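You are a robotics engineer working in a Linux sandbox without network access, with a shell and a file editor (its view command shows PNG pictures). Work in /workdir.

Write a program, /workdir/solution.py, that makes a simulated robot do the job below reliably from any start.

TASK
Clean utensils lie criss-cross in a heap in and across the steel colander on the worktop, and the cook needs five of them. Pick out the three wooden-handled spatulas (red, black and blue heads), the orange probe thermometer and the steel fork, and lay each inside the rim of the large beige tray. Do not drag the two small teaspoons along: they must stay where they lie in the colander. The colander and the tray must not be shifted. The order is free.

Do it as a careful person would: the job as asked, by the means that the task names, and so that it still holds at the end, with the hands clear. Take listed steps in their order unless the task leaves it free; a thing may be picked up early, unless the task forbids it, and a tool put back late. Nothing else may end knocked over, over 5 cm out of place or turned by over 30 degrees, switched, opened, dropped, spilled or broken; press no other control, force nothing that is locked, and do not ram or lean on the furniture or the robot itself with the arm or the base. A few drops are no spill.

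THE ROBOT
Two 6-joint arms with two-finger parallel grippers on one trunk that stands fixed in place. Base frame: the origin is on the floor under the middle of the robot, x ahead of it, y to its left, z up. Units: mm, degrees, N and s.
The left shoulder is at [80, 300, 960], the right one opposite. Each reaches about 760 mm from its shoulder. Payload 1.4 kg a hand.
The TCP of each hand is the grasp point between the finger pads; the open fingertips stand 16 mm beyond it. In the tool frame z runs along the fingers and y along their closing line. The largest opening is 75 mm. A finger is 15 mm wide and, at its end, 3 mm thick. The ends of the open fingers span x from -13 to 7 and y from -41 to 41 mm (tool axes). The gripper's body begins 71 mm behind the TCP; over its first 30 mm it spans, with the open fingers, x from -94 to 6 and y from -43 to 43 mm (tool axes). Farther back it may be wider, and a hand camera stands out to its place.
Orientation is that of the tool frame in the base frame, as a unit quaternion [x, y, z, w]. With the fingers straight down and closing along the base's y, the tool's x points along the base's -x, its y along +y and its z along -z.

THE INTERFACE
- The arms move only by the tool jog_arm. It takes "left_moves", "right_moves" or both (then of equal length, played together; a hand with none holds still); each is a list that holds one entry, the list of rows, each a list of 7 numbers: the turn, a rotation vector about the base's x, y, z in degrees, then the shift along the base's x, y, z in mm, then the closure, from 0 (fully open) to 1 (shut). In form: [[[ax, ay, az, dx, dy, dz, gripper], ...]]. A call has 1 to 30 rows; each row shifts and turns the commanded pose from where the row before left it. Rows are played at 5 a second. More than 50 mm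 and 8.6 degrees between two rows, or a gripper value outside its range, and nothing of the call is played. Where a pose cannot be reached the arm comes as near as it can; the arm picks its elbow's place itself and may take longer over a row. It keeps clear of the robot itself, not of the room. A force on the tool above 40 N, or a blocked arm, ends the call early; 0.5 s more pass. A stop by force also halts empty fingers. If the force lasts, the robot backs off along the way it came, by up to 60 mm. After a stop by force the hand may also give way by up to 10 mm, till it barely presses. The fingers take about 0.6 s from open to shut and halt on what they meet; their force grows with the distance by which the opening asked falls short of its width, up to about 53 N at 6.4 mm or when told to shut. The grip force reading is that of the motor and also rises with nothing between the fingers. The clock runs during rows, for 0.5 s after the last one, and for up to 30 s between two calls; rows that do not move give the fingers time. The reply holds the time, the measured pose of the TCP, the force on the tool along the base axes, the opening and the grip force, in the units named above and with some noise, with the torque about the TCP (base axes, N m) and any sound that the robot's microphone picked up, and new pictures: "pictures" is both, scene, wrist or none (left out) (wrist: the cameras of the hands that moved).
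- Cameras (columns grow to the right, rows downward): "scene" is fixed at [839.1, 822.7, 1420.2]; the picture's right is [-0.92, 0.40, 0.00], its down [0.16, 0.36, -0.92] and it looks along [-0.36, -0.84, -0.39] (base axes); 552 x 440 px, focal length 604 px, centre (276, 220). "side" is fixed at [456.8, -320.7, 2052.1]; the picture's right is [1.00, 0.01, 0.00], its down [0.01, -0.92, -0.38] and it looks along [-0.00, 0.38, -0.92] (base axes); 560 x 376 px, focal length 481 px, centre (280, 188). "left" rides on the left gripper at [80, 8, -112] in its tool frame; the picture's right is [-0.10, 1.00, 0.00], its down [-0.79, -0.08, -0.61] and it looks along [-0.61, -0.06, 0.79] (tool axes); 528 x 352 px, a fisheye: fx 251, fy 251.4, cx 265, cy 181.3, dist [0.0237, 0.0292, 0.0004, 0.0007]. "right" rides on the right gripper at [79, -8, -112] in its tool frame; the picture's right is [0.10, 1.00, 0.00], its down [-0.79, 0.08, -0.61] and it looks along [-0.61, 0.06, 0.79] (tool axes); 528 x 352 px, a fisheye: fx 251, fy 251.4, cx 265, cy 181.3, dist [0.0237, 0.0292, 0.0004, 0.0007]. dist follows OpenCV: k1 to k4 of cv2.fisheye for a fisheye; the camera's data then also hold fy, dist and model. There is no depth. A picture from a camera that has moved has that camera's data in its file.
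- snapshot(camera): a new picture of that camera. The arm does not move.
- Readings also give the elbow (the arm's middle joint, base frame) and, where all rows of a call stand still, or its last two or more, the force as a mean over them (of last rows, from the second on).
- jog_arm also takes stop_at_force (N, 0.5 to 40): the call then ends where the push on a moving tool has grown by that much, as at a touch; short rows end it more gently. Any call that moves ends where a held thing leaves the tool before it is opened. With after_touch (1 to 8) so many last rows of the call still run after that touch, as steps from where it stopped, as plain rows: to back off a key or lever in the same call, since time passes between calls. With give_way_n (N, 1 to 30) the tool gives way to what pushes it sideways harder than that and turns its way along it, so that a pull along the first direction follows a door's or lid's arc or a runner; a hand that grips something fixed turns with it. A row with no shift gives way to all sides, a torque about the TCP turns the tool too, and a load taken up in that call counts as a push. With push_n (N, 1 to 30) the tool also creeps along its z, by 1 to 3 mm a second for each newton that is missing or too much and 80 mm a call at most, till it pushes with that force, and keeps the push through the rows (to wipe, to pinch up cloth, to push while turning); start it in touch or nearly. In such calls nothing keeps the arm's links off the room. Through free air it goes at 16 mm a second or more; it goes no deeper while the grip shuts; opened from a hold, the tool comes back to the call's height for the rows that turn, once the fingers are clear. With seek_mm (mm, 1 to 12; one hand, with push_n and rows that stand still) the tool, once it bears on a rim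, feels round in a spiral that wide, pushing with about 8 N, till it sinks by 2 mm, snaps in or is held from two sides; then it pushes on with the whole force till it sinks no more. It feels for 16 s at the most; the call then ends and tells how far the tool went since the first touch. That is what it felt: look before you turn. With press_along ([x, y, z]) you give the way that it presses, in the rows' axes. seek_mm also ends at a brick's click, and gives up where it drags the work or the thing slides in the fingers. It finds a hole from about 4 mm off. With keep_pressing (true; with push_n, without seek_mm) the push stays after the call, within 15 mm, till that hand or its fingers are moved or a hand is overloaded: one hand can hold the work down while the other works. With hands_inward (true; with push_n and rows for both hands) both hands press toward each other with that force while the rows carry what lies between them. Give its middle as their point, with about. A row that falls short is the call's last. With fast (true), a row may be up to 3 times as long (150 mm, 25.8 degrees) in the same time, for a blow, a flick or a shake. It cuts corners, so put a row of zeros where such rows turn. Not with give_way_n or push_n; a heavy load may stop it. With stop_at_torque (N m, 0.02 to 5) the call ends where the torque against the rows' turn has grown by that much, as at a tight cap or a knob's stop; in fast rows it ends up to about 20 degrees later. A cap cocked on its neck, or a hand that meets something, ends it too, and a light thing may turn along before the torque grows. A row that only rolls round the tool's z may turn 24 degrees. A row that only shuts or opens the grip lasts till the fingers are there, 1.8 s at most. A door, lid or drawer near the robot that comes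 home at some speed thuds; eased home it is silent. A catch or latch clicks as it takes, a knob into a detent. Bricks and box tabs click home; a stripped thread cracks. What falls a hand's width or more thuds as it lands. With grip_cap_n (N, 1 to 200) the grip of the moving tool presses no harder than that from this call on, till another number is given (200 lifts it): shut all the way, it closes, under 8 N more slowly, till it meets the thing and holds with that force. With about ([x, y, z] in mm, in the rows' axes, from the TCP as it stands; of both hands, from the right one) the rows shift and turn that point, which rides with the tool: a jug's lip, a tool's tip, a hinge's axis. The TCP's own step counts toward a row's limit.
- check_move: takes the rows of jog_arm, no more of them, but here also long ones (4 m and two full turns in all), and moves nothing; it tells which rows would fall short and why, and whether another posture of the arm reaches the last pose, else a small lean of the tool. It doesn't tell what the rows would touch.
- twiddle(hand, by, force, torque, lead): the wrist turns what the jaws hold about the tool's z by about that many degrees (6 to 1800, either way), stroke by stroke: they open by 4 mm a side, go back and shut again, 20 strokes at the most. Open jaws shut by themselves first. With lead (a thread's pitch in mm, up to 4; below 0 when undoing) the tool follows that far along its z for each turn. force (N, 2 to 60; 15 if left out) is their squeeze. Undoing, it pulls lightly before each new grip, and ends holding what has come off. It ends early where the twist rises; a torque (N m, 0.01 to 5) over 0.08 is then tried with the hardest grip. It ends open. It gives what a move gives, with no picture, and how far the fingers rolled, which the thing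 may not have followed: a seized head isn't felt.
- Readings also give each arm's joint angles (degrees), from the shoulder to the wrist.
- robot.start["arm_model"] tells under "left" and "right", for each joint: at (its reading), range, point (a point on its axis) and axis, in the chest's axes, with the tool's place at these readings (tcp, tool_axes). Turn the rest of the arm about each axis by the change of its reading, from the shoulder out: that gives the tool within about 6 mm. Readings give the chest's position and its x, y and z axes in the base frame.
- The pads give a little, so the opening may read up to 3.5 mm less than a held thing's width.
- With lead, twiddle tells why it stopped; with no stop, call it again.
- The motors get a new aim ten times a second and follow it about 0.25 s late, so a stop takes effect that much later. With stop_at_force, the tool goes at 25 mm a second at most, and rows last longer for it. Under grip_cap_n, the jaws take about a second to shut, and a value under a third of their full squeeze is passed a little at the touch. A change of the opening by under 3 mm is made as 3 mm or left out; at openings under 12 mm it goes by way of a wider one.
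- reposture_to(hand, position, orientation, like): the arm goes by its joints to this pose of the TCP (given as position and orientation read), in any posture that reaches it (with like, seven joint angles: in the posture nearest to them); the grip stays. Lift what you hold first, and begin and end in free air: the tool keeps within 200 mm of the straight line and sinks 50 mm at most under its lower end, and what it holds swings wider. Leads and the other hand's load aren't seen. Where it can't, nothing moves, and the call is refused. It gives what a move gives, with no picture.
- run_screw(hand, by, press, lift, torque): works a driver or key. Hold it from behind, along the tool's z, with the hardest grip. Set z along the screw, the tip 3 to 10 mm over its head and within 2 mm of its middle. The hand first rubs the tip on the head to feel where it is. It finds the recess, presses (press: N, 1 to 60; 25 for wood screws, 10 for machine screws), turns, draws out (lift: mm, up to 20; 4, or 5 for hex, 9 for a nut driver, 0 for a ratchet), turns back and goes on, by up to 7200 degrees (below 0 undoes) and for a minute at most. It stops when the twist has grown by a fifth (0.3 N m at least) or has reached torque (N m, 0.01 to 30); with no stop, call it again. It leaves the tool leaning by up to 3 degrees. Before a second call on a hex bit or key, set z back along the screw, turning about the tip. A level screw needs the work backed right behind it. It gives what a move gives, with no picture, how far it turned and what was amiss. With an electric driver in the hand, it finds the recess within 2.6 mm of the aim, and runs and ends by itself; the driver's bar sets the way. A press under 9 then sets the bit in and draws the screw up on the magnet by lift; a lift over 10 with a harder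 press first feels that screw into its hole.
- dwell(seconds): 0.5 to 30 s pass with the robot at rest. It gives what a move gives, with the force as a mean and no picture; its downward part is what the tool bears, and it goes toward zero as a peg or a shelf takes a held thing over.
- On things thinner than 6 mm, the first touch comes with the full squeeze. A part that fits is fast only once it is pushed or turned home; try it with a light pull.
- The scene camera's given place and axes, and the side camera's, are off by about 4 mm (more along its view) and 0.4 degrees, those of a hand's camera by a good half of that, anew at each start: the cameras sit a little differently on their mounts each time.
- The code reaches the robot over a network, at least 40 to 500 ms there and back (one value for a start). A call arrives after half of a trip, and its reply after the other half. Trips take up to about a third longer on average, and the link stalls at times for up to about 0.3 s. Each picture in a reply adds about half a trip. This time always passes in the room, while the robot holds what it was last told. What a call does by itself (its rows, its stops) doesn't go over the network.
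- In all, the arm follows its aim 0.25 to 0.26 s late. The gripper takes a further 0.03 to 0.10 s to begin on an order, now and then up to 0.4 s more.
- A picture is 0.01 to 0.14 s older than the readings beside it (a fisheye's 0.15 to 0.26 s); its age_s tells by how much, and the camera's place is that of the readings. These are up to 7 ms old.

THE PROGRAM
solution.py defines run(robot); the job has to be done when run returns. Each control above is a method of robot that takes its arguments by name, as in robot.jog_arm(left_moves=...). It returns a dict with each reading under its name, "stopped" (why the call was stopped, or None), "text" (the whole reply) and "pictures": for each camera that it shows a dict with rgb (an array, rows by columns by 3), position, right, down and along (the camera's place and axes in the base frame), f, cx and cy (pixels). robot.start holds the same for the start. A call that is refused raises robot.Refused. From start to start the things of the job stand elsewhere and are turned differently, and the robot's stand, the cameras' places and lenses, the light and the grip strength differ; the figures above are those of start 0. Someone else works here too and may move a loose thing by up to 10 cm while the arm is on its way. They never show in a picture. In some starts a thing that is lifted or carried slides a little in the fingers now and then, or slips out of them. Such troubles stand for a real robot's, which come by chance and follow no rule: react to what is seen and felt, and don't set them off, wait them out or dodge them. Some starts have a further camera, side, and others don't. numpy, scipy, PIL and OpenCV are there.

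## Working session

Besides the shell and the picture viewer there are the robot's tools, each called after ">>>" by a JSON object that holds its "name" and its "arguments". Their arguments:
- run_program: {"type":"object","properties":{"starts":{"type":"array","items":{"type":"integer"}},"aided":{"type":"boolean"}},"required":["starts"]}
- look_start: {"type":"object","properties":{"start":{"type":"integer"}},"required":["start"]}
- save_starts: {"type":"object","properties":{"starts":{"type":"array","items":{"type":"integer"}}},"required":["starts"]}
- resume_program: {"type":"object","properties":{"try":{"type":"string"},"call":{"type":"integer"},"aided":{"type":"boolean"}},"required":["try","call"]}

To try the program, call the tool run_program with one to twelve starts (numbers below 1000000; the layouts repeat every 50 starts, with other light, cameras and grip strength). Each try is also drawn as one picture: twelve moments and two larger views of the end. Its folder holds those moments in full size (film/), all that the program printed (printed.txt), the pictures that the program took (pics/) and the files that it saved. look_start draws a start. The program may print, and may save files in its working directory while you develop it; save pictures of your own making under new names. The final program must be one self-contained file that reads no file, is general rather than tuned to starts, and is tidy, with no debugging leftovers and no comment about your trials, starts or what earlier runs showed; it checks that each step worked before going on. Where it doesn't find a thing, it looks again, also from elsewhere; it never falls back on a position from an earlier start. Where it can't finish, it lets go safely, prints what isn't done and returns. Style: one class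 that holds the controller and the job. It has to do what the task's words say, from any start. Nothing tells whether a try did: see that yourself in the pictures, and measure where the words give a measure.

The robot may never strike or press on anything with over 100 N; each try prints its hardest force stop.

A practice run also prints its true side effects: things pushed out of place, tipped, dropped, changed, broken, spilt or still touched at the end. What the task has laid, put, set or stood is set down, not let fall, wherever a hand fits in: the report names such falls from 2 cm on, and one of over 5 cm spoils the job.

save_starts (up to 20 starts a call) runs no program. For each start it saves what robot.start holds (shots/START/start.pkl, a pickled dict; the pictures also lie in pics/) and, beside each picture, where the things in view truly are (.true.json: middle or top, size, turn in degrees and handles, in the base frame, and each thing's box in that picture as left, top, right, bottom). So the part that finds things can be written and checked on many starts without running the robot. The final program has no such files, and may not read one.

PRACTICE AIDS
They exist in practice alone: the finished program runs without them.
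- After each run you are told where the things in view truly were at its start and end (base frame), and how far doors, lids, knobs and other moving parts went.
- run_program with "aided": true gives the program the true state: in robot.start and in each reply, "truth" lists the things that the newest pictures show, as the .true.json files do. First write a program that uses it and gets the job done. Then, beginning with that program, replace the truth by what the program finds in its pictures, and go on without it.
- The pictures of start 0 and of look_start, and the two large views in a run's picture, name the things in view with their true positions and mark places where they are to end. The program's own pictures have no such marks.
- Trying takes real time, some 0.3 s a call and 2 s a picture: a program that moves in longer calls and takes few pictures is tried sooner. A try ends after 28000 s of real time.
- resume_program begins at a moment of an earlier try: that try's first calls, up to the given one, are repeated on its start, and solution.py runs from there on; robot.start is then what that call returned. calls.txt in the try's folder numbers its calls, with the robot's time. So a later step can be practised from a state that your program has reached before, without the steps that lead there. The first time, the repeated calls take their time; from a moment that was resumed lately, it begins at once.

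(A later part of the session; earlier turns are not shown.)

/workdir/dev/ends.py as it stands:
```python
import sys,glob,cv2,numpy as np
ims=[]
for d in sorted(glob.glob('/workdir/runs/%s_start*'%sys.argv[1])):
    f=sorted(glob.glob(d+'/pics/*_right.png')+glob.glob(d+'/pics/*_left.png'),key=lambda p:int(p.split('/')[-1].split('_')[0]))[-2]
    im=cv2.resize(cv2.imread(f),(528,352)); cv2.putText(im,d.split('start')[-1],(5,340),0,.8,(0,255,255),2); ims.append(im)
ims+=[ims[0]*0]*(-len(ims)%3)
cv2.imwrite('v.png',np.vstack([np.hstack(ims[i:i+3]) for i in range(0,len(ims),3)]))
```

View /workdir/dev/v.png

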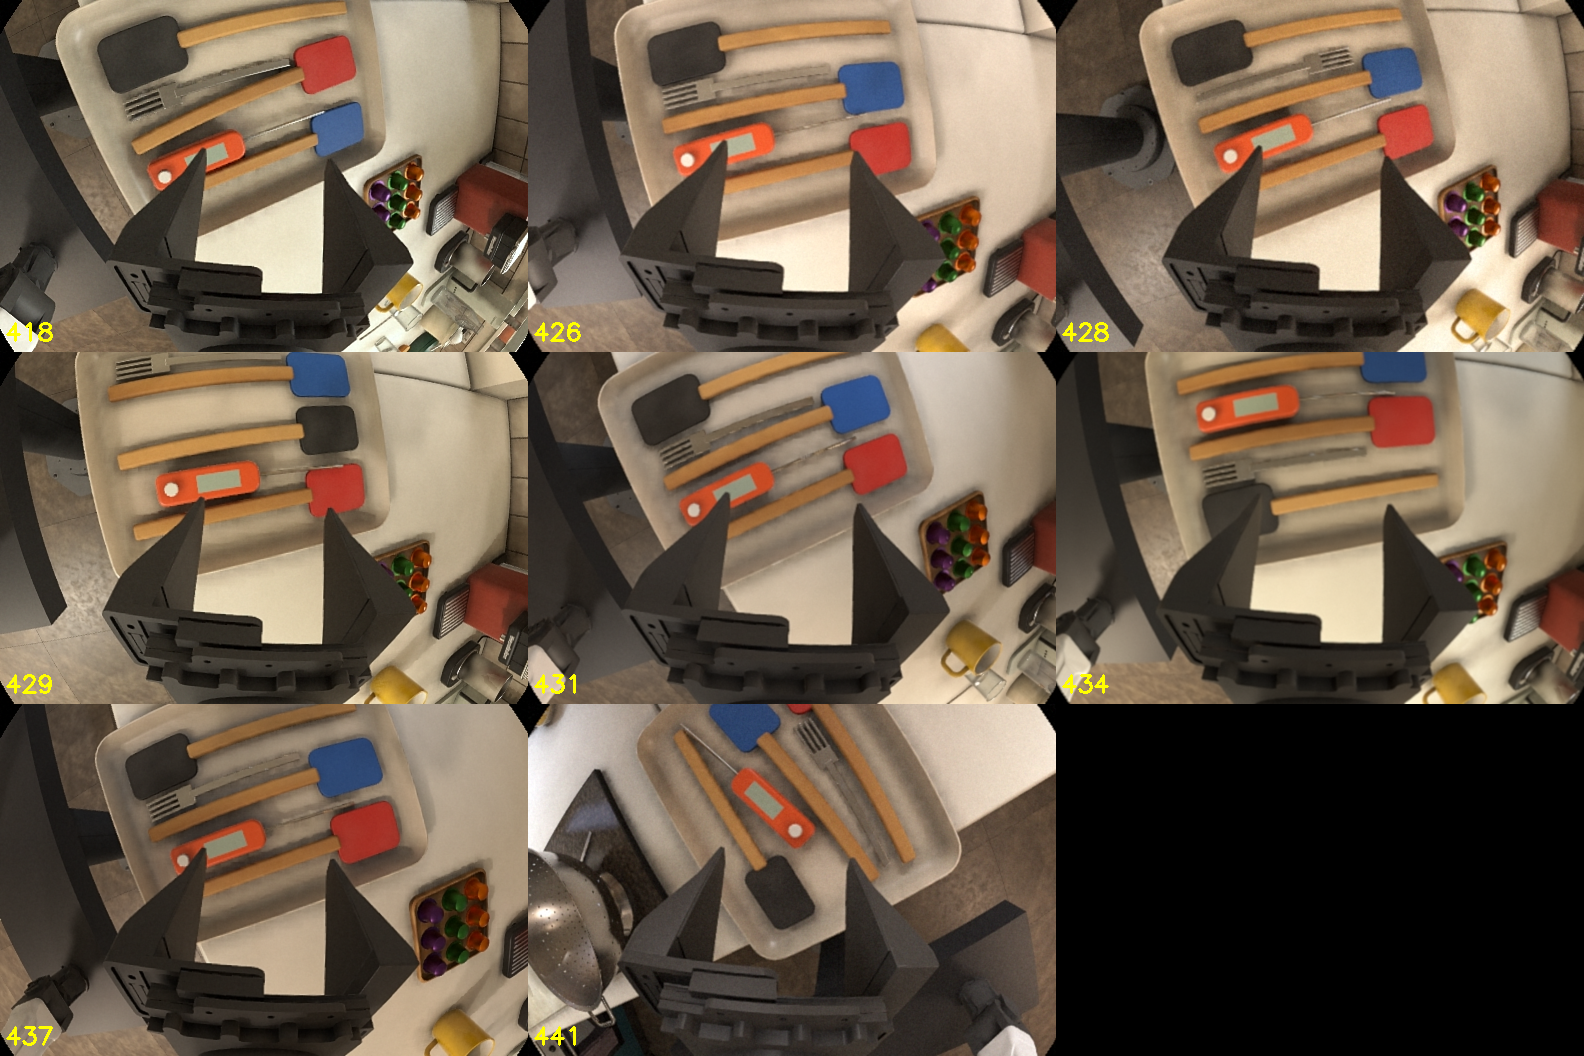

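View /workdir/dev/v2.png

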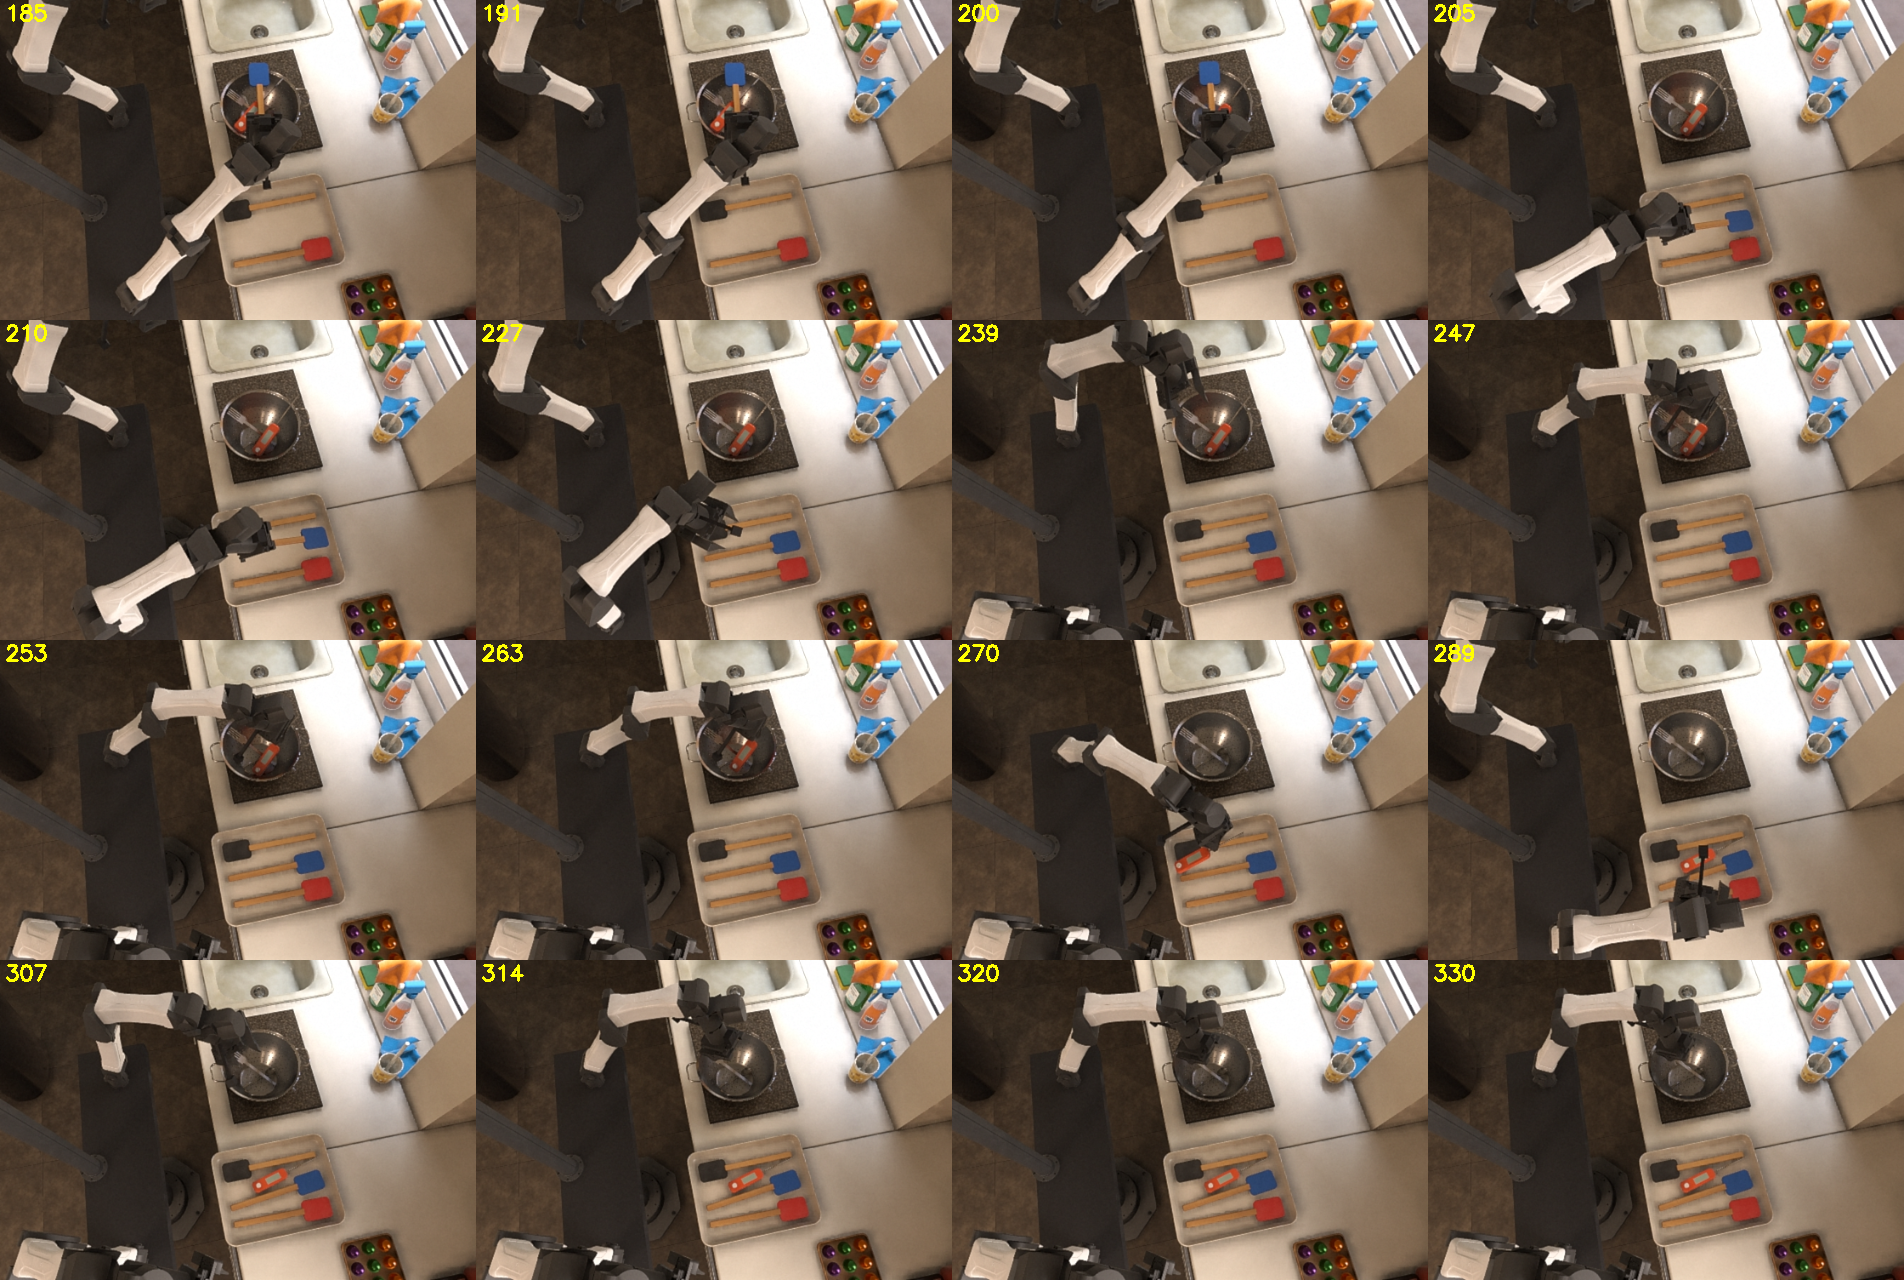

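>>> {"name": "run_program", "arguments": {"starts": [440,447,419,436,443,444,420,446]}}

```text
start 440: the program ran to its end; ended at 591 s after 363 calls; force stops 0; side effects: none; picture: runs/029_start440/film.png
truly, at the start (base frame, mm): silicone spatula middle [526.0, 112.0, 1075.0], turned 39.0 degrees; serving tray middle [605.0, -238.0, 924.0], turned 0.0 degrees; turner middle [532.0, 106.0, 1065.0], turned 130.0 degrees; dough scraper middle [528.0, 105.0, 1054.0], turned 80.0 degrees; probe thermometer middle [559.0, 125.0, 1010.0], turned 36.0 degrees; fork middle [513.0, 129.0, 995.0], turned 143.0 degrees; dishwasher power button middle [482.0, -416.0, 771.0], slid to -0.0 (shut 0.0, open 2.0); dishwasher program dial middle [473.0, -475.0, 777.0], turned to 0.0 degrees (shut 0.0, open 240.0); granite board middle [569.0, 178.0, 916.0], turned 0.0 degrees; washing machine start button middle [539.0, -156.0, 760.0], slid to -0.0 (shut 0.0, open 2.0); colander middle [528.0, 110.0, 986.0], turned 0.0 degrees; teaspoon middle [531.0, 111.0, 951.0], turned 20.0 degrees; washing machine program dial middle [531.0, 102.0, 776.0], turned to -0.0 degrees (shut 0.0, open 315.0); washing machine soap drawer middle [622.0, 280.0, 770.0], slid to 0.0 (shut 0.0, open 200.0); teaspoon middle [619.0, 110.0, 929.0], turned 110.0 degrees; washing machine power button middle [539.0, -51.0, 760.0], slid to -0.0 (shut 0.0, open 2.0)
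truly, at the end (base frame, mm): silicone spatula middle [604.0, -317.0, 919.0], turned -1.0 degrees; serving tray middle [605.0, -238.0, 924.0], turned 0.0 degrees; turner middle [606.0, -158.0, 919.0], turned 179.0 degrees; dough scraper middle [605.0, -238.0, 919.0], turned 0.0 degrees; probe thermometer middle [577.0, -274.0, 923.0], turned 0.0 degrees; fork middle [564.0, -207.0, 916.0], turned 0.0 degrees; thermometer button middle [483.0, -274.0, 935.0], slid to -0.0 (shut 0.0, open 4.0)
truly, parts that move: dishwasher power button slides from 0 (shut) to 2 (open) mm: -0 at the start, -0 to -0 on the way, -0 at the end; dishwasher program dial turns from 0 (shut) to 240 (open) degrees: 0 at the start, 0 to 0 on the way, 0 at the end; washing machine start button slides from 0 (shut) to 2 (open) mm: -0 at the start, -0 to -0 on the way, -0 at the end; washing machine program dial turns from 0 (shut) to 315 (open) degrees: -0 at the start, -0 to -0 on the way, -0 at the end; washing machine soap drawer slides from 0 (shut) to 200 (open) mm: 0 at the start, 0 to 0 on the way, 0 at the end; washing machine power button slides from 0 (shut) to 2 (open) mm: -0 at the start, -0 to -0 on the way, -0 at the end; thermometer button slides from 0 (shut) to 4 (open) mm: -0 at the start, -0 to -0 on the way, -0 at the end
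All five utensils lie on the tray.

start 447: the program ran to its end; ended at 622 s after 371 calls; force stops 0; side effects: none; picture: runs/029_start447/film.png
truly, at the start (base frame, mm): silicone spatula middle [526.0, 110.0, 1075.0], turned 38.0 degrees; serving tray middle [605.0, -238.0, 924.0], turned 0.0 degrees; turner middle [531.0, 106.0, 1064.0], turned 130.0 degrees; dough scraper middle [527.0, 105.0, 1054.0], turned 80.0 degrees; probe thermometer middle [567.0, 114.0, 1010.0], turned 28.0 degrees; fork middle [511.0, 128.0, 994.0], turned 143.0 degrees; dishwasher power button middle [482.0, -416.0, 771.0], slid to -0.0 (shut 0.0, open 2.0); dishwasher program dial middle [473.0, -475.0, 777.0], turned to 0.0 degrees (shut 0.0, open 240.0); granite board middle [568.0, 178.0, 916.0], turned 0.0 degrees; washing machine start button middle [539.0, -156.0, 760.0], slid to -0.0 (shut 0.0, open 2.0); colander middle [527.0, 110.0, 986.0], turned 0.0 degrees; teaspoon middle [530.0, 111.0, 951.0], turned 20.0 degrees; washing machine program dial middle [531.0, 102.0, 776.0], turned to -0.0 degrees (shut 0.0, open 315.0); washing machine soap drawer middle [622.0, 280.0, 770.0], slid to 0.0 (shut 0.0, open 200.0); teaspoon middle [618.0, 110.0, 929.0], turned 110.0 degrees; washing machine power button middle [539.0, -51.0, 760.0], slid to -0.0 (shut 0.0, open 2.0)
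truly, at the end (base frame, mm): silicone spatula middle [607.0, -318.0, 919.0], turned 1.0 degrees; serving tray middle [605.0, -238.0, 924.0], turned 0.0 degrees; turner middle [605.0, -241.0, 919.0], turned 0.0 degrees; dough scraper middle [605.0, -159.0, 919.0], turned 0.0 degrees; probe thermometer middle [578.0, -201.0, 923.0], turned 0.0 degrees; fork middle [564.0, -282.0, 916.0], turned 0.0 degrees; thermometer button middle [484.0, -201.0, 935.0], slid to -0.0 (shut 0.0, open 4.0)
truly, parts that move: dishwasher power button slides from 0 (shut) to 2 (open) mm: -0 at the start, -0 to -0 on the way, -0 at the end; dishwasher program dial turns from 0 (shut) to 240 (open) degrees: 0 at the start, 0 to 0 on the way, 0 at the end; washing machine start button slides from 0 (shut) to 2 (open) mm: -0 at the start, -0 to -0 on the way, -0 at the end; washing machine program dial turns from 0 (shut) to 315 (open) degrees: -0 at the start, -0 to -0 on the way, -0 at the end; washing machine soap drawer slides from 0 (shut) to 200 (open) mm: 0 at the start, 0 to 0 on the way, 0 at the end; washing machine power button slides from 0 (shut) to 2 (open) mm: -0 at the start, -0 to -0 on the way, -0 at the end; thermometer button slides from 0 (shut) to 4 (open) mm: -0 at the start, -0 to -0 on the way, -0 at the end
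All five utensils lie on the tray.

start 419: the program ran to its end; ended at 625 s after 363 calls; force stops 0; side effects: none; picture: runs/029_start419/film.png
truly, at the start (base frame, mm): silicone spatula middle [643.0, -140.0, 1085.0], turned 40.0 degrees; serving tray middle [455.0, -488.0, 924.0], turned 0.0 degrees; turner middle [648.0, -143.0, 1072.0], turned 130.0 degrees; dough scraper middle [644.0, -145.0, 1063.0], turned 80.0 degrees; probe thermometer middle [647.0, -139.0, 1048.0], turned 40.0 degrees; fork middle [625.0, -127.0, 996.0], turned 142.0 degrees; dishwasher power button middle [332.0, -666.0, 771.0], slid to -0.0 (shut 0.0, open 2.0); dishwasher program dial middle [323.0, -725.0, 777.0], turned to 0.0 degrees (shut 0.0, open 240.0); washing machine soap drawer middle [472.0, 30.0, 770.0], slid to 0.0 (shut 0.0, open 200.0); thermometer button middle [575.0, -199.0, 1059.0], slid to -0.0 (shut 0.0, open 4.0); washing machine program dial middle [381.0, -148.0, 776.0], turned to -0.0 degrees (shut 0.0, open 315.0)
truly, at the end (base frame, mm): silicone spatula middle [455.0, -567.0, 919.0], turned 1.0 degrees; serving tray middle [455.0, -489.0, 924.0], turned 0.0 degrees; turner middle [454.0, -487.0, 919.0], turned 1.0 degrees; dough scraper middle [458.0, -408.0, 937.0], turned 177.0 degrees; probe thermometer middle [440.0, -528.0, 923.0], turned 0.0 degrees; fork middle [411.0, -455.0, 924.0], turned -180.0 degrees; thermometer button middle [346.0, -528.0, 935.0], slid to -0.0 (shut 0.0, open 4.0)
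truly, parts that move: dishwasher power button slides from 0 (shut) to 2 (open) mm: -0 at the start, -0 to -0 on the way, -0 at the end; dishwasher program dial turns from 0 (shut) to 240 (open) degrees: 0 at the start, 0 to 0 on the way, 0 at the end; washing machine soap drawer slides from 0 (shut) to 200 (open) mm: 0 at the start, 0 to 0 on the way, 0 at the end; thermometer button slides from 0 (shut) to 4 (open) mm: -0 at the start, -0 to -0 on the way, -0 at the end; washing machine program dial turns from 0 (shut) to 315 (open) degrees: -0 at the start, -0 to -0 on the way, -0 at the end; kitchen spray trigger turns from 0 (shut) to 22 (open) degrees: -0 at the start, -0 to -0 on the way, -0 at the end; washing machine start button slides from 0 (shut) to 2 (open) mm: -0 at the start, -0 to -0 on the way, -0 at the end; washing machine power button slides from 0 (shut) to 2 (open) mm: -0 at the start, -0 to -0 on the way, -0 at the end
Setback: the right arm was stopped: stopped in row 17 (right hand): the held thing left the tool; the commanded pose is now the measured one
All five utensils lie on the tray.

start 436: the program ran to its end; ended at 666 s after 421 calls; force stops 1, the hardest at 40 N; side effects: none; picture: runs/029_start436/film.png
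truly, at the start (base frame, mm): silicone spatula middle [689.0, 209.0, 1085.0], turned 40.0 degrees; serving tray middle [505.0, -138.0, 924.0], turned 0.0 degrees; turner middle [694.0, 207.0, 1072.0], turned 130.0 degrees; dough scraper middle [690.0, 205.0, 1063.0], turned 80.0 degrees; probe thermometer middle [693.0, 211.0, 1048.0], turned 40.0 degrees; fork middle [671.0, 223.0, 996.0], turned 142.0 degrees; dishwasher program dial middle [373.0, -375.0, 777.0], turned to 0.0 degrees (shut 0.0, open 240.0); dishwasher power button middle [382.0, -316.0, 771.0], slid to -0.0 (shut 0.0, open 2.0); washing machine program dial middle [431.0, 202.0, 776.0], turned to -0.0 degrees (shut 0.0, open 315.0); washing machine soap drawer middle [522.0, 380.0, 770.0], slid to 0.0 (shut 0.0, open 200.0); washing machine power button middle [439.0, 49.0, 760.0], slid to -0.0 (shut 0.0, open 2.0); dishwasher start button middle [382.0, -654.0, 771.0], slid to -0.0 (shut 0.0, open 2.0); washing machine start button middle [439.0, -56.0, 760.0], slid to -0.0 (shut 0.0, open 2.0); coffee capsule middle [674.0, -354.0, 929.0], turned 0.0 degrees; coffee capsule middle [674.0, -400.0, 929.0], turned 0.0 degrees; thermometer button middle [621.0, 151.0, 1059.0], slid to -0.0 (shut 0.0, open 4.0)
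truly, at the end (base frame, mm): silicone spatula middle [509.0, -219.0, 919.0], turned -1.0 degrees; serving tray middle [505.0, -139.0, 924.0], turned 0.0 degrees; turner middle [508.0, -60.0, 919.0], turned -179.0 degrees; dough scraper middle [504.0, -137.0, 919.0], turned 0.0 degrees; probe thermometer middle [478.0, -180.0, 923.0], turned -2.0 degrees; fork middle [465.0, -106.0, 916.0], turned 0.0 degrees; thermometer button middle [384.0, -177.0, 935.0], slid to -0.0 (shut 0.0, open 4.0)
truly, parts that move: dishwasher program dial turns from 0 (shut) to 240 (open) degrees: 0 at the start, 0 to 0 on the way, 0 at the end; dishwasher power button slides from 0 (shut) to 2 (open) mm: -0 at the start, -0 to -0 on the way, -0 at the end; washing machine program dial turns from 0 (shut) to 315 (open) degrees: -0 at the start, -0 to -0 on the way, -0 at the end; washing machine soap drawer slides from 0 (shut) to 200 (open) mm: 0 at the start, 0 to 0 on the way, 0 at the end; washing machine power button slides from 0 (shut) to 2 (open) mm: -0 at the start, -0 to -0 on the way, -0 at the end; dishwasher start button slides from 0 (shut) to 2 (open) mm: -0 at the start, -0 to -0 on the way, -0 at the end; washing machine start button slides from 0 (shut) to 2 (open) mm: -0 at the start, -0 to -0 on the way, -0 at the end; thermometer button slides from 0 (shut) to 4 (open) mm: -0 at the start, -0 to -0 on the way, -0 at the end
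Setback: the right arm was stopped: stopped in row 2 (right hand): the force on the tool passed its limit at 40 N (the readings are from after the stop); the commanded pose is now the measured one
All five utensils lie on the tray.

start 443: the program ran to its end; ended at 640 s after 397 calls; force stops 0; side effects: none; picture: runs/029_start443/film.png
truly, at the start (base frame, mm): silicone spatula middle [614.0, 159.0, 1085.0], turned 40.0 degrees; serving tray middle [655.0, -188.0, 924.0], turned 0.0 degrees; turner middle [619.0, 157.0, 1072.0], turned 130.0 degrees; dough scraper middle [615.0, 155.0, 1063.0], turned 80.0 degrees; probe thermometer middle [618.0, 161.0, 1048.0], turned 40.0 degrees; fork middle [596.0, 173.0, 996.0], turned 142.0 degrees; dishwasher power button middle [532.0, -366.0, 771.0], slid to -0.0 (shut 0.0, open 2.0); dishwasher program dial middle [523.0, -425.0, 777.0], turned to 0.0 degrees (shut 0.0, open 240.0); washing machine program dial middle [581.0, 152.0, 776.0], turned to -0.0 degrees (shut 0.0, open 315.0); colander middle [616.0, 160.0, 988.0], turned 0.0 degrees; thermometer button middle [546.0, 101.0, 1059.0], slid to -0.0 (shut 0.0, open 4.0); teaspoon middle [618.0, 161.0, 953.0], turned 20.0 degrees; granite board middle [656.0, 228.0, 918.0], turned 0.0 degrees; washing machine start button middle [589.0, -106.0, 760.0], slid to -0.0 (shut 0.0, open 2.0); washing machine soap drawer middle [672.0, 330.0, 770.0], slid to 0.0 (shut 0.0, open 200.0); teaspoon middle [706.0, 160.0, 930.0], turned 110.0 degrees
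truly, at the end (base frame, mm): silicone spatula middle [656.0, -271.0, 919.0], turned -1.0 degrees; serving tray middle [655.0, -188.0, 924.0], turned 0.0 degrees; turner middle [654.0, -191.0, 919.0], turned -2.0 degrees; dough scraper middle [655.0, -109.0, 919.0], turned 0.0 degrees; probe thermometer middle [669.0, -158.0, 923.0], turned -1.0 degrees; fork middle [613.0, -236.0, 916.0], turned 0.0 degrees
truly, parts that move: dishwasher power button slides from 0 (shut) to 2 (open) mm: -0 at the start, -0 to -0 on the way, -0 at the end; dishwasher program dial turns from 0 (shut) to 240 (open) degrees: 0 at the start, 0 to 0 on the way, 0 at the end; washing machine program dial turns from 0 (shut) to 315 (open) degrees: -0 at the start, -0 to -0 on the way, -0 at the end; thermometer button slides from 0 (shut) to 4 (open) mm: -0 at the start, -0 to -0 on the way, -0 at the end; washing machine start button slides from 0 (shut) to 2 (open) mm: -0 at the start, -0 to -0 on the way, -0 at the end; washing machine soap drawer slides from 0 (shut) to 200 (open) mm: 0 at the start, 0 to 0 on the way, 0 at the end; washing machine power button slides from 0 (shut) to 2 (open) mm: -0 at the start, -0 to -0 on the way, -0 at the end
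All five utensils lie on the tray.

start 444: the program ran to its end; ended at 656 s after 347 calls; force stops 0; side effects: none; picture: runs/029_start444/film.png
truly, at the start (base frame, mm): silicone spatula middle [643.0, 109.0, 1085.0], turned 40.0 degrees; serving tray middle [505.0, -238.0, 924.0], turned 0.0 degrees; turner middle [648.0, 107.0, 1072.0], turned 130.0 degrees; dough scraper middle [644.0, 105.0, 1063.0], turned 80.0 degrees; probe thermometer middle [647.0, 111.0, 1048.0], turned 40.0 degrees; fork middle [625.0, 123.0, 996.0], turned 142.0 degrees; dishwasher program dial middle [373.0, -475.0, 777.0], turned to 0.0 degrees (shut 0.0, open 240.0); dishwasher power button middle [382.0, -416.0, 771.0], slid to -0.0 (shut 0.0, open 2.0); washing machine soap drawer middle [522.0, 280.0, 770.0], slid to 0.0 (shut 0.0, open 200.0); washing machine program dial middle [431.0, 102.0, 776.0], turned to -0.0 degrees (shut 0.0, open 315.0); thermometer button middle [575.0, 51.0, 1059.0], slid to -0.0 (shut 0.0, open 4.0); colander middle [645.0, 110.0, 988.0], turned 0.0 degrees; teaspoon middle [647.0, 111.0, 953.0], turned 20.0 degrees; granite board middle [685.0, 178.0, 918.0], turned 0.0 degrees; dishwasher start button middle [382.0, -754.0, 771.0], slid to -0.0 (shut 0.0, open 2.0); coffee capsule middle [674.0, -454.0, 929.0], turned 0.0 degrees
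truly, at the end (base frame, mm): silicone spatula middle [504.0, -315.0, 919.0], turned 0.0 degrees; serving tray middle [505.0, -237.0, 924.0], turned 0.0 degrees; turner middle [507.0, -163.0, 919.0], turned 180.0 degrees; dough scraper middle [507.0, -237.0, 919.0], turned 0.0 degrees; probe thermometer middle [503.0, -279.0, 923.0], turned -1.0 degrees; fork middle [463.0, -208.0, 916.0], turned 0.0 degrees; thermometer button middle [409.0, -278.0, 935.0], slid to -0.0 (shut 0.0, open 4.0)
truly, parts that move: dishwasher program dial turns from 0 (shut) to 240 (open) degrees: 0 at the start, 0 to 0 on the way, 0 at the end; dishwasher power button slides from 0 (shut) to 2 (open) mm: -0 at the start, -0 to -0 on the way, -0 at the end; washing machine soap drawer slides from 0 (shut) to 200 (open) mm: 0 at the start, 0 to 0 on the way, 0 at the end; washing machine program dial turns from 0 (shut) to 315 (open) degrees: -0 at the start, -0 to -0 on the way, -0 at the end; thermometer button slides from 0 (shut) to 4 (open) mm: -0 at the start, -0 to -0 on the way, -0 at the end; dishwasher start button slides from 0 (shut) to 2 (open) mm: -0 at the start, -0 to -0 on the way, -0 at the end; kitchen spray trigger turns from 0 (shut) to 22 (open) degrees: -0 at the start, -0 to -0 on the way, -0 at the end; washing machine start button slides from 0 (shut) to 2 (open) mm: -0 at the start, -0 to -0 on the way, -0 at the end
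All five utensils lie on the tray.

start 420: the program ran to its end; ended at 699 s after 362 calls; force stops 0; side effects: none; picture: runs/029_start420/film.png
truly, at the start (base frame, mm): silicone spatula middle [634.0, 109.0, 1085.0], turned 40.0 degrees; serving tray middle [605.0, -238.0, 924.0], turned 0.0 degrees; turner middle [639.0, 107.0, 1072.0], turned 130.0 degrees; dough scraper middle [635.0, 105.0, 1063.0], turned 80.0 degrees; probe thermometer middle [638.0, 111.0, 1048.0], turned 40.0 degrees; fork middle [616.0, 123.0, 996.0], turned 142.0 degrees; dishwasher power button middle [482.0, -416.0, 771.0], slid to -0.0 (shut 0.0, open 2.0); washing machine soap drawer middle [622.0, 280.0, 770.0], slid to 0.0 (shut 0.0, open 200.0); washing machine program dial middle [531.0, 102.0, 776.0], turned to -0.0 degrees (shut 0.0, open 315.0); dishwasher program dial middle [473.0, -475.0, 777.0], turned to 0.0 degrees (shut 0.0, open 240.0); washing machine start button middle [539.0, -156.0, 760.0], slid to -0.0 (shut 0.0, open 2.0); granite board middle [676.0, 178.0, 918.0], turned 0.0 degrees; colander middle [636.0, 110.0, 988.0], turned 0.0 degrees; teaspoon middle [638.0, 111.0, 953.0], turned 20.0 degrees; thermometer button middle [566.0, 51.0, 1059.0], slid to -0.0 (shut 0.0, open 4.0); washing machine power button middle [539.0, -51.0, 760.0], slid to -0.0 (shut 0.0, open 2.0)
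truly, at the end (base frame, mm): silicone spatula middle [606.0, -319.0, 919.0], turned 0.0 degrees; serving tray middle [605.0, -238.0, 924.0], turned 0.0 degrees; turner middle [605.0, -242.0, 919.0], turned 1.0 degrees; dough scraper middle [604.0, -161.0, 919.0], turned 0.0 degrees; probe thermometer middle [619.0, -206.0, 923.0], turned -1.0 degrees; fork middle [564.0, -282.0, 916.0], turned 0.0 degrees
truly, parts that move: dishwasher power button slides from 0 (shut) to 2 (open) mm: -0 at the start, -0 to -0 on the way, -0 at the end; washing machine soap drawer slides from 0 (shut) to 200 (open) mm: 0 at the start, 0 to 0 on the way, 0 at the end; washing machine program dial turns from 0 (shut) to 315 (open) degrees: -0 at the start, -0 to -0 on the way, -0 at the end; dishwasher program dial turns from 0 (shut) to 240 (open) degrees: 0 at the start, 0 to 0 on the way, 0 at the end; washing machine start button slides from 0 (shut) to 2 (open) mm: -0 at the start, -0 to -0 on the way, -0 at the end; thermometer button slides from 0 (shut) to 4 (open) mm: -0 at the start, -0 to -0 on the way, -0 at the end; washing machine power button slides from 0 (shut) to 2 (open) mm: -0 at the start, -0 to -0 on the way, -0 at the end
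All five utensils lie on the tray.

start 446: the program ran to its end; ended at 683 s after 394 calls; force stops 0; side effects: none; picture: runs/029_start446/film.png
truly, at the start (base frame, mm): silicone spatula middle [635.0, 159.0, 1085.0], turned 40.0 degrees; serving tray middle [505.0, -188.0, 924.0], turned 0.0 degrees; turner middle [640.0, 157.0, 1072.0], turned 130.0 degrees; dough scraper middle [636.0, 155.0, 1063.0], turned 80.0 degrees; probe thermometer middle [639.0, 161.0, 1048.0], turned 40.0 degrees; fork middle [617.0, 173.0, 996.0], turned 142.0 degrees; dishwasher program dial middle [373.0, -425.0, 777.0], turned to 0.0 degrees (shut 0.0, open 240.0); dishwasher power button middle [382.0, -366.0, 771.0], slid to -0.0 (shut 0.0, open 2.0); washing machine program dial middle [431.0, 152.0, 776.0], turned to -0.0 degrees (shut 0.0, open 315.0); thermometer button middle [567.0, 101.0, 1059.0], slid to -0.0 (shut 0.0, open 4.0); washing machine soap drawer middle [522.0, 330.0, 770.0], slid to 0.0 (shut 0.0, open 200.0); colander middle [637.0, 160.0, 988.0], turned 0.0 degrees; teaspoon middle [639.0, 161.0, 953.0], turned 20.0 degrees; dishwasher start button middle [382.0, -704.0, 771.0], slid to -0.0 (shut 0.0, open 2.0); granite board middle [677.0, 228.0, 918.0], turned 0.0 degrees
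truly, at the end (base frame, mm): silicone spatula middle [506.0, -268.0, 919.0], turned 0.0 degrees; serving tray middle [505.0, -188.0, 924.0], turned 0.0 degrees; turner middle [504.0, -113.0, 919.0], turned 180.0 degrees; dough scraper middle [504.0, -194.0, 919.0], turned 1.0 degrees; probe thermometer middle [504.0, -239.0, 923.0], turned 0.0 degrees; fork middle [465.0, -163.0, 916.0], turned 0.0 degrees; thermometer button middle [410.0, -238.0, 935.0], slid to -0.0 (shut 0.0, open 4.0)
truly, parts that move: dishwasher program dial turns from 0 (shut) to 240 (open) degrees: 0 at the start, 0 to 0 on the way, 0 at the end; dishwasher power button slides from 0 (shut) to 2 (open) mm: -0 at the start, -0 to -0 on the way, -0 at the end; washing machine program dial turns from 0 (shut) to 315 (open) degrees: -0 at the start, -0 to -0 on the way, -0 at the end; thermometer button slides from 0 (shut) to 4 (open) mm: -0 at the start, -0 to -0 on the way, -0 at the end; washing machine soap drawer slides from 0 (shut) to 200 (open) mm: 0 at the start, 0 to 0 on the way, 0 at the end; dishwasher start button slides from 0 (shut) to 2 (open) mm: -0 at the start, -0 to -0 on the way, -0 at the end; kitchen spray trigger turns from 0 (shut) to 22 (open) degrees: -0 at the start, -0 to -0 on the way, -0 at the end; washing machine start button slides from 0 (shut) to 2 (open) mm: -0 at the start, -0 to -0 on the way, -0 at the end
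All five utensils lie on the tray.
```

```bash
cd /workdir/dev; md5sum ../solution.py; python ends.py 029; cd ../runs; head -5 029_start419/calls.txt | cut -c1-200; grep -n -i -E "stop|left the|thud|sound" 029_start419/calls.txt 029_start436/calls.txt | cut -c1-260; ls 029_start419/pics/*.png | xargs -n1 basename | tr '\n' ' ' | sed 's/.png//g'; echo; ls 029_start436/pics/*.png | xargs -n1 basename | tr '\n' ' ' | sed 's/.png//g'
```

```text
ef6fb2c89d87c667e1267d1d9bbe04be  ../solution.py
1 4.0 s jog_arm
2 8.0 s jog_arm
3 9.1 s dwell
4 9.1 s snapshot
5 9.4 s snapshot
000_left 000_right 000_scene 000_side 005_scene 006_side 010_left 016_right 022_left 028_right 033_right 035_scene 036_side 041_right 043_scene 044_side 051_right 052_scene 053_side 057_right 058_scene 059_side 073_right 074_scene 075_side 079_right 080_scene 081_side 097_right 099_scene 100_side 103_right 105_scene 106_side 115_left 116_scene 117_side 121_left 122_scene 123_side 135_left 136_scene 137_side 140_left 141_scene 142_side 147_right 148_scene 149_side 153_right 154_scene 155_side 165_right 166_scene 167_side 170_right 171_scene 172_side 183_right 185_scene 186_side 189_right 191_scene 192_side 200_right 201_scene 202_side 206_right 207_scene 208_side 218_right 219_scene 220_side 224_right 225_scene 226_side 238_right 241_right 243_scene 244_side 247_right 250_right 252_scene 253_side 256_right 259_right 261_scene 262_side 266_right 269_right 272_scene 273_side 280_right 281_scene 282_side 286_right 287_scene 288_side 296_right 297_scene 298_side 301_right 302_scene 303_side 313_right 315_scene 316_side 319_right 323_right 329_right 331_scene 332_side 338_right 339_scene 340_side 344_right 345_scene 346_side 356_right 357_scene 358_side 362_right 363_scene 364_side 377_right 380_scene 381_side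 384_right 387_right 389_scene 390_side 
000_left 000_right 000_scene 000_side 005_scene 006_side 010_left 016_right 022_left 028_right 032_right 034_scene 035_side 042_left 044_scene 045_side 051_left 052_scene 053_side 057_left 058_scene 059_side 068_left 069_scene 070_side 074_left 075_scene 076_side 082_right 083_scene 084_side 088_right 089_scene 090_side 105_right 106_scene 107_side 110_right 111_scene 112_side 129_left 131_scene 132_side 139_left 140_scene 141_side 145_left 146_scene 147_side 155_left 156_scene 157_side 161_left 162_scene 163_side 181_right 183_scene 184_side 192_left 194_scene 195_side 202_left 203_scene 204_side 208_left 209_scene 210_side 222_left 223_scene 224_side 227_left 228_scene 229_side 234_right 235_scene 236_side 240_right 241_scene 242_side 253_right 254_scene 255_side 258_right 259_scene 260_side 271_right 274_scene 275_side 281_left 285_left 287_scene 288_side 294_left 295_scene 296_side 300_left 301_scene 302_side 311_left 312_scene 313_side 316_left 317_scene 318_side 333_right 335_scene 336_side 342_left 347_left 350_left 352_scene 353_side 358_left 359_scene 360_side 364_left 365_scene 366_side 379_left 380_scene 381_side 384_left 385_scene 386_side 391_right 392_scene 393_side 397_right 398_scene 399_side 408_right 409_scene 410_side 413_right 414_scene 415_side 426_right 428_scene 429_side 432_right 437_right 439_scene 440_side 443_right 446_right 448_scene 449_side 
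```

View /workdir/dev/v.png

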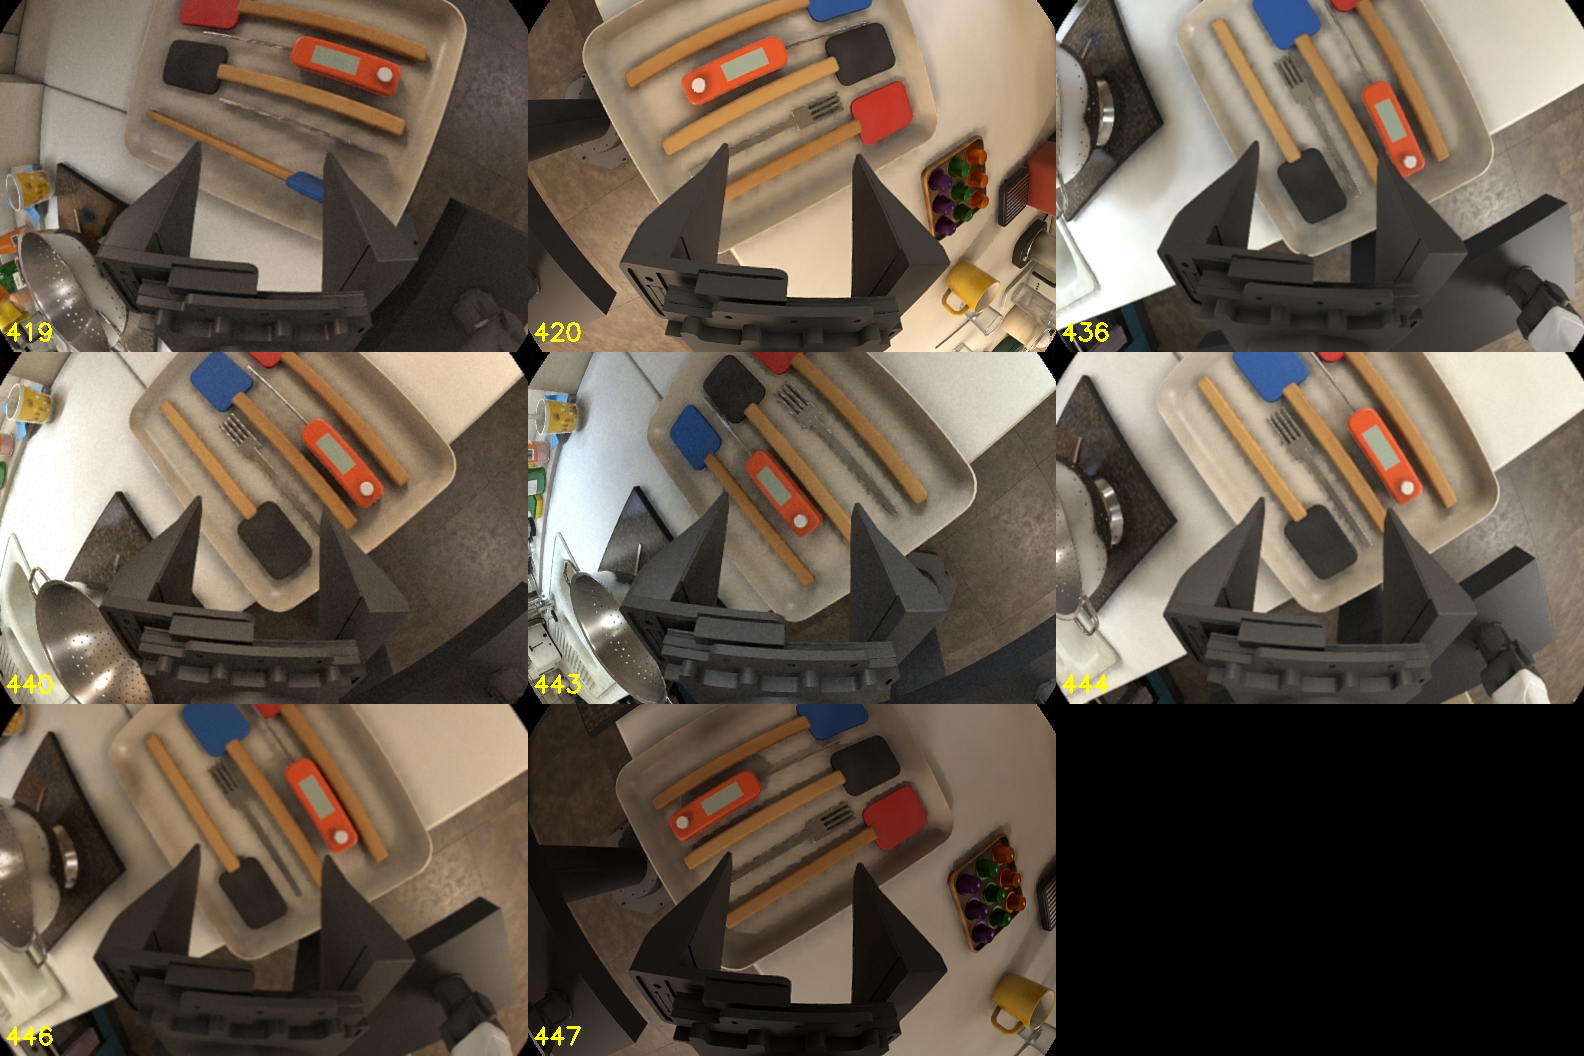

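View /workdir/runs/029_start419/film.png

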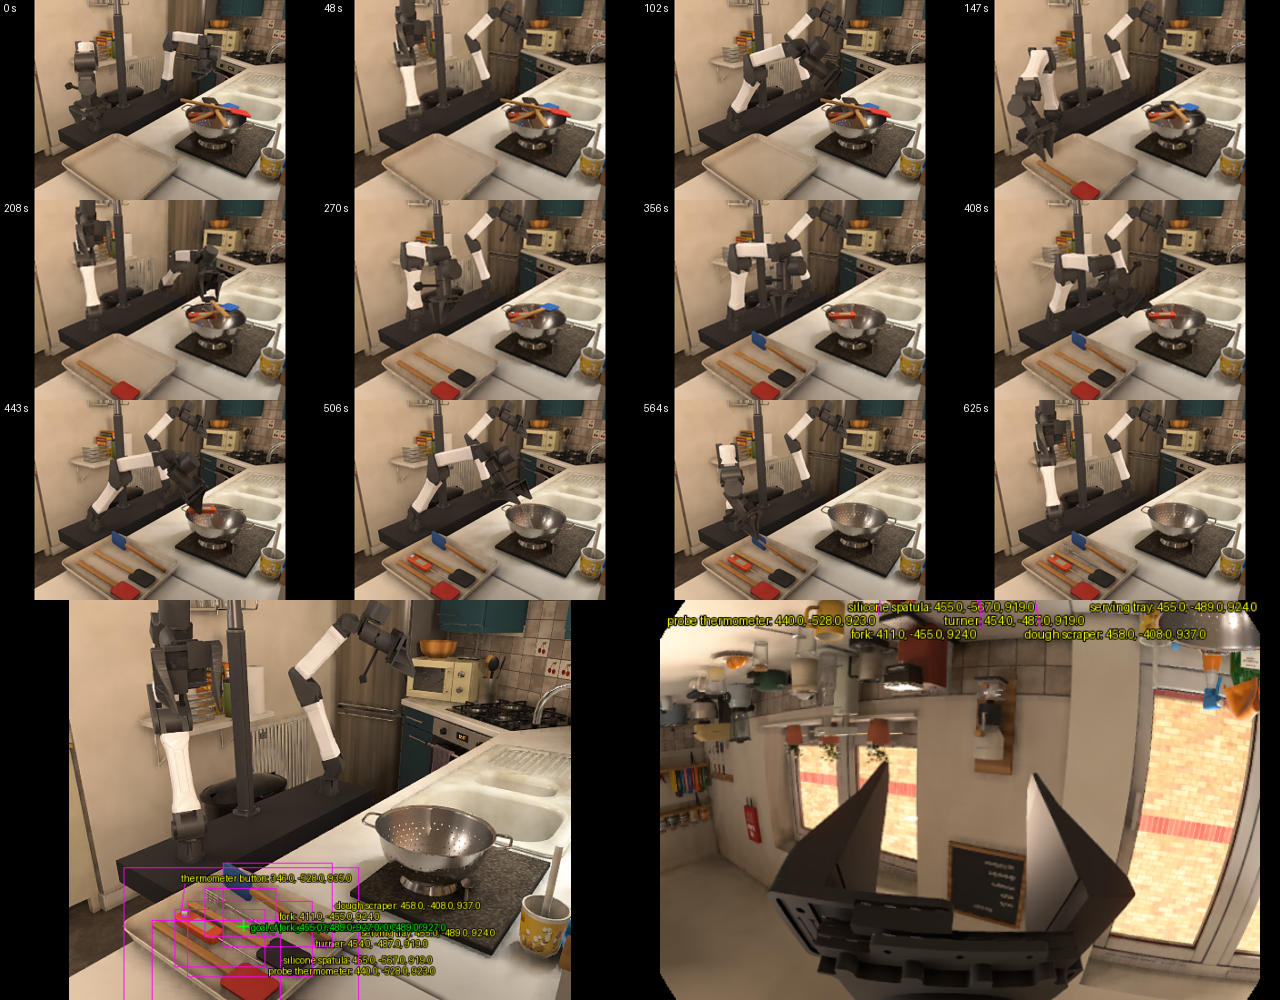

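```bash
cd /workdir; md5sum solution.py; wc -l solution.py; ls runs | tail -20; cat runs/029_start419/printed.txt | head -50; echo ----; cat runs/029_start436/printed.txt | head -50
```

```text
ef6fb2c89d87c667e1267d1d9bbe04be  solution.py
1556 solution.py
027_start338
027_start342
027_start349
027_start373
028_start418
028_start426
028_start428
028_start429
028_start431
028_start434
028_start437
028_start441
029_start419
029_start420
029_start436
029_start440
029_start443
029_start444
029_start446
029_start447
Setback: the right arm was stopped: stopped in row 17 (right hand): the held thing left the tool; the commanded pose is now the measured one
All five utensils lie on the tray.
----
Setback: the right arm was stopped: stopped in row 2 (right hand): the force on the tool passed its limit at 40 N (the readings are from after the stop); the commanded pose is now the measured one
All five utensils lie on the tray.
```

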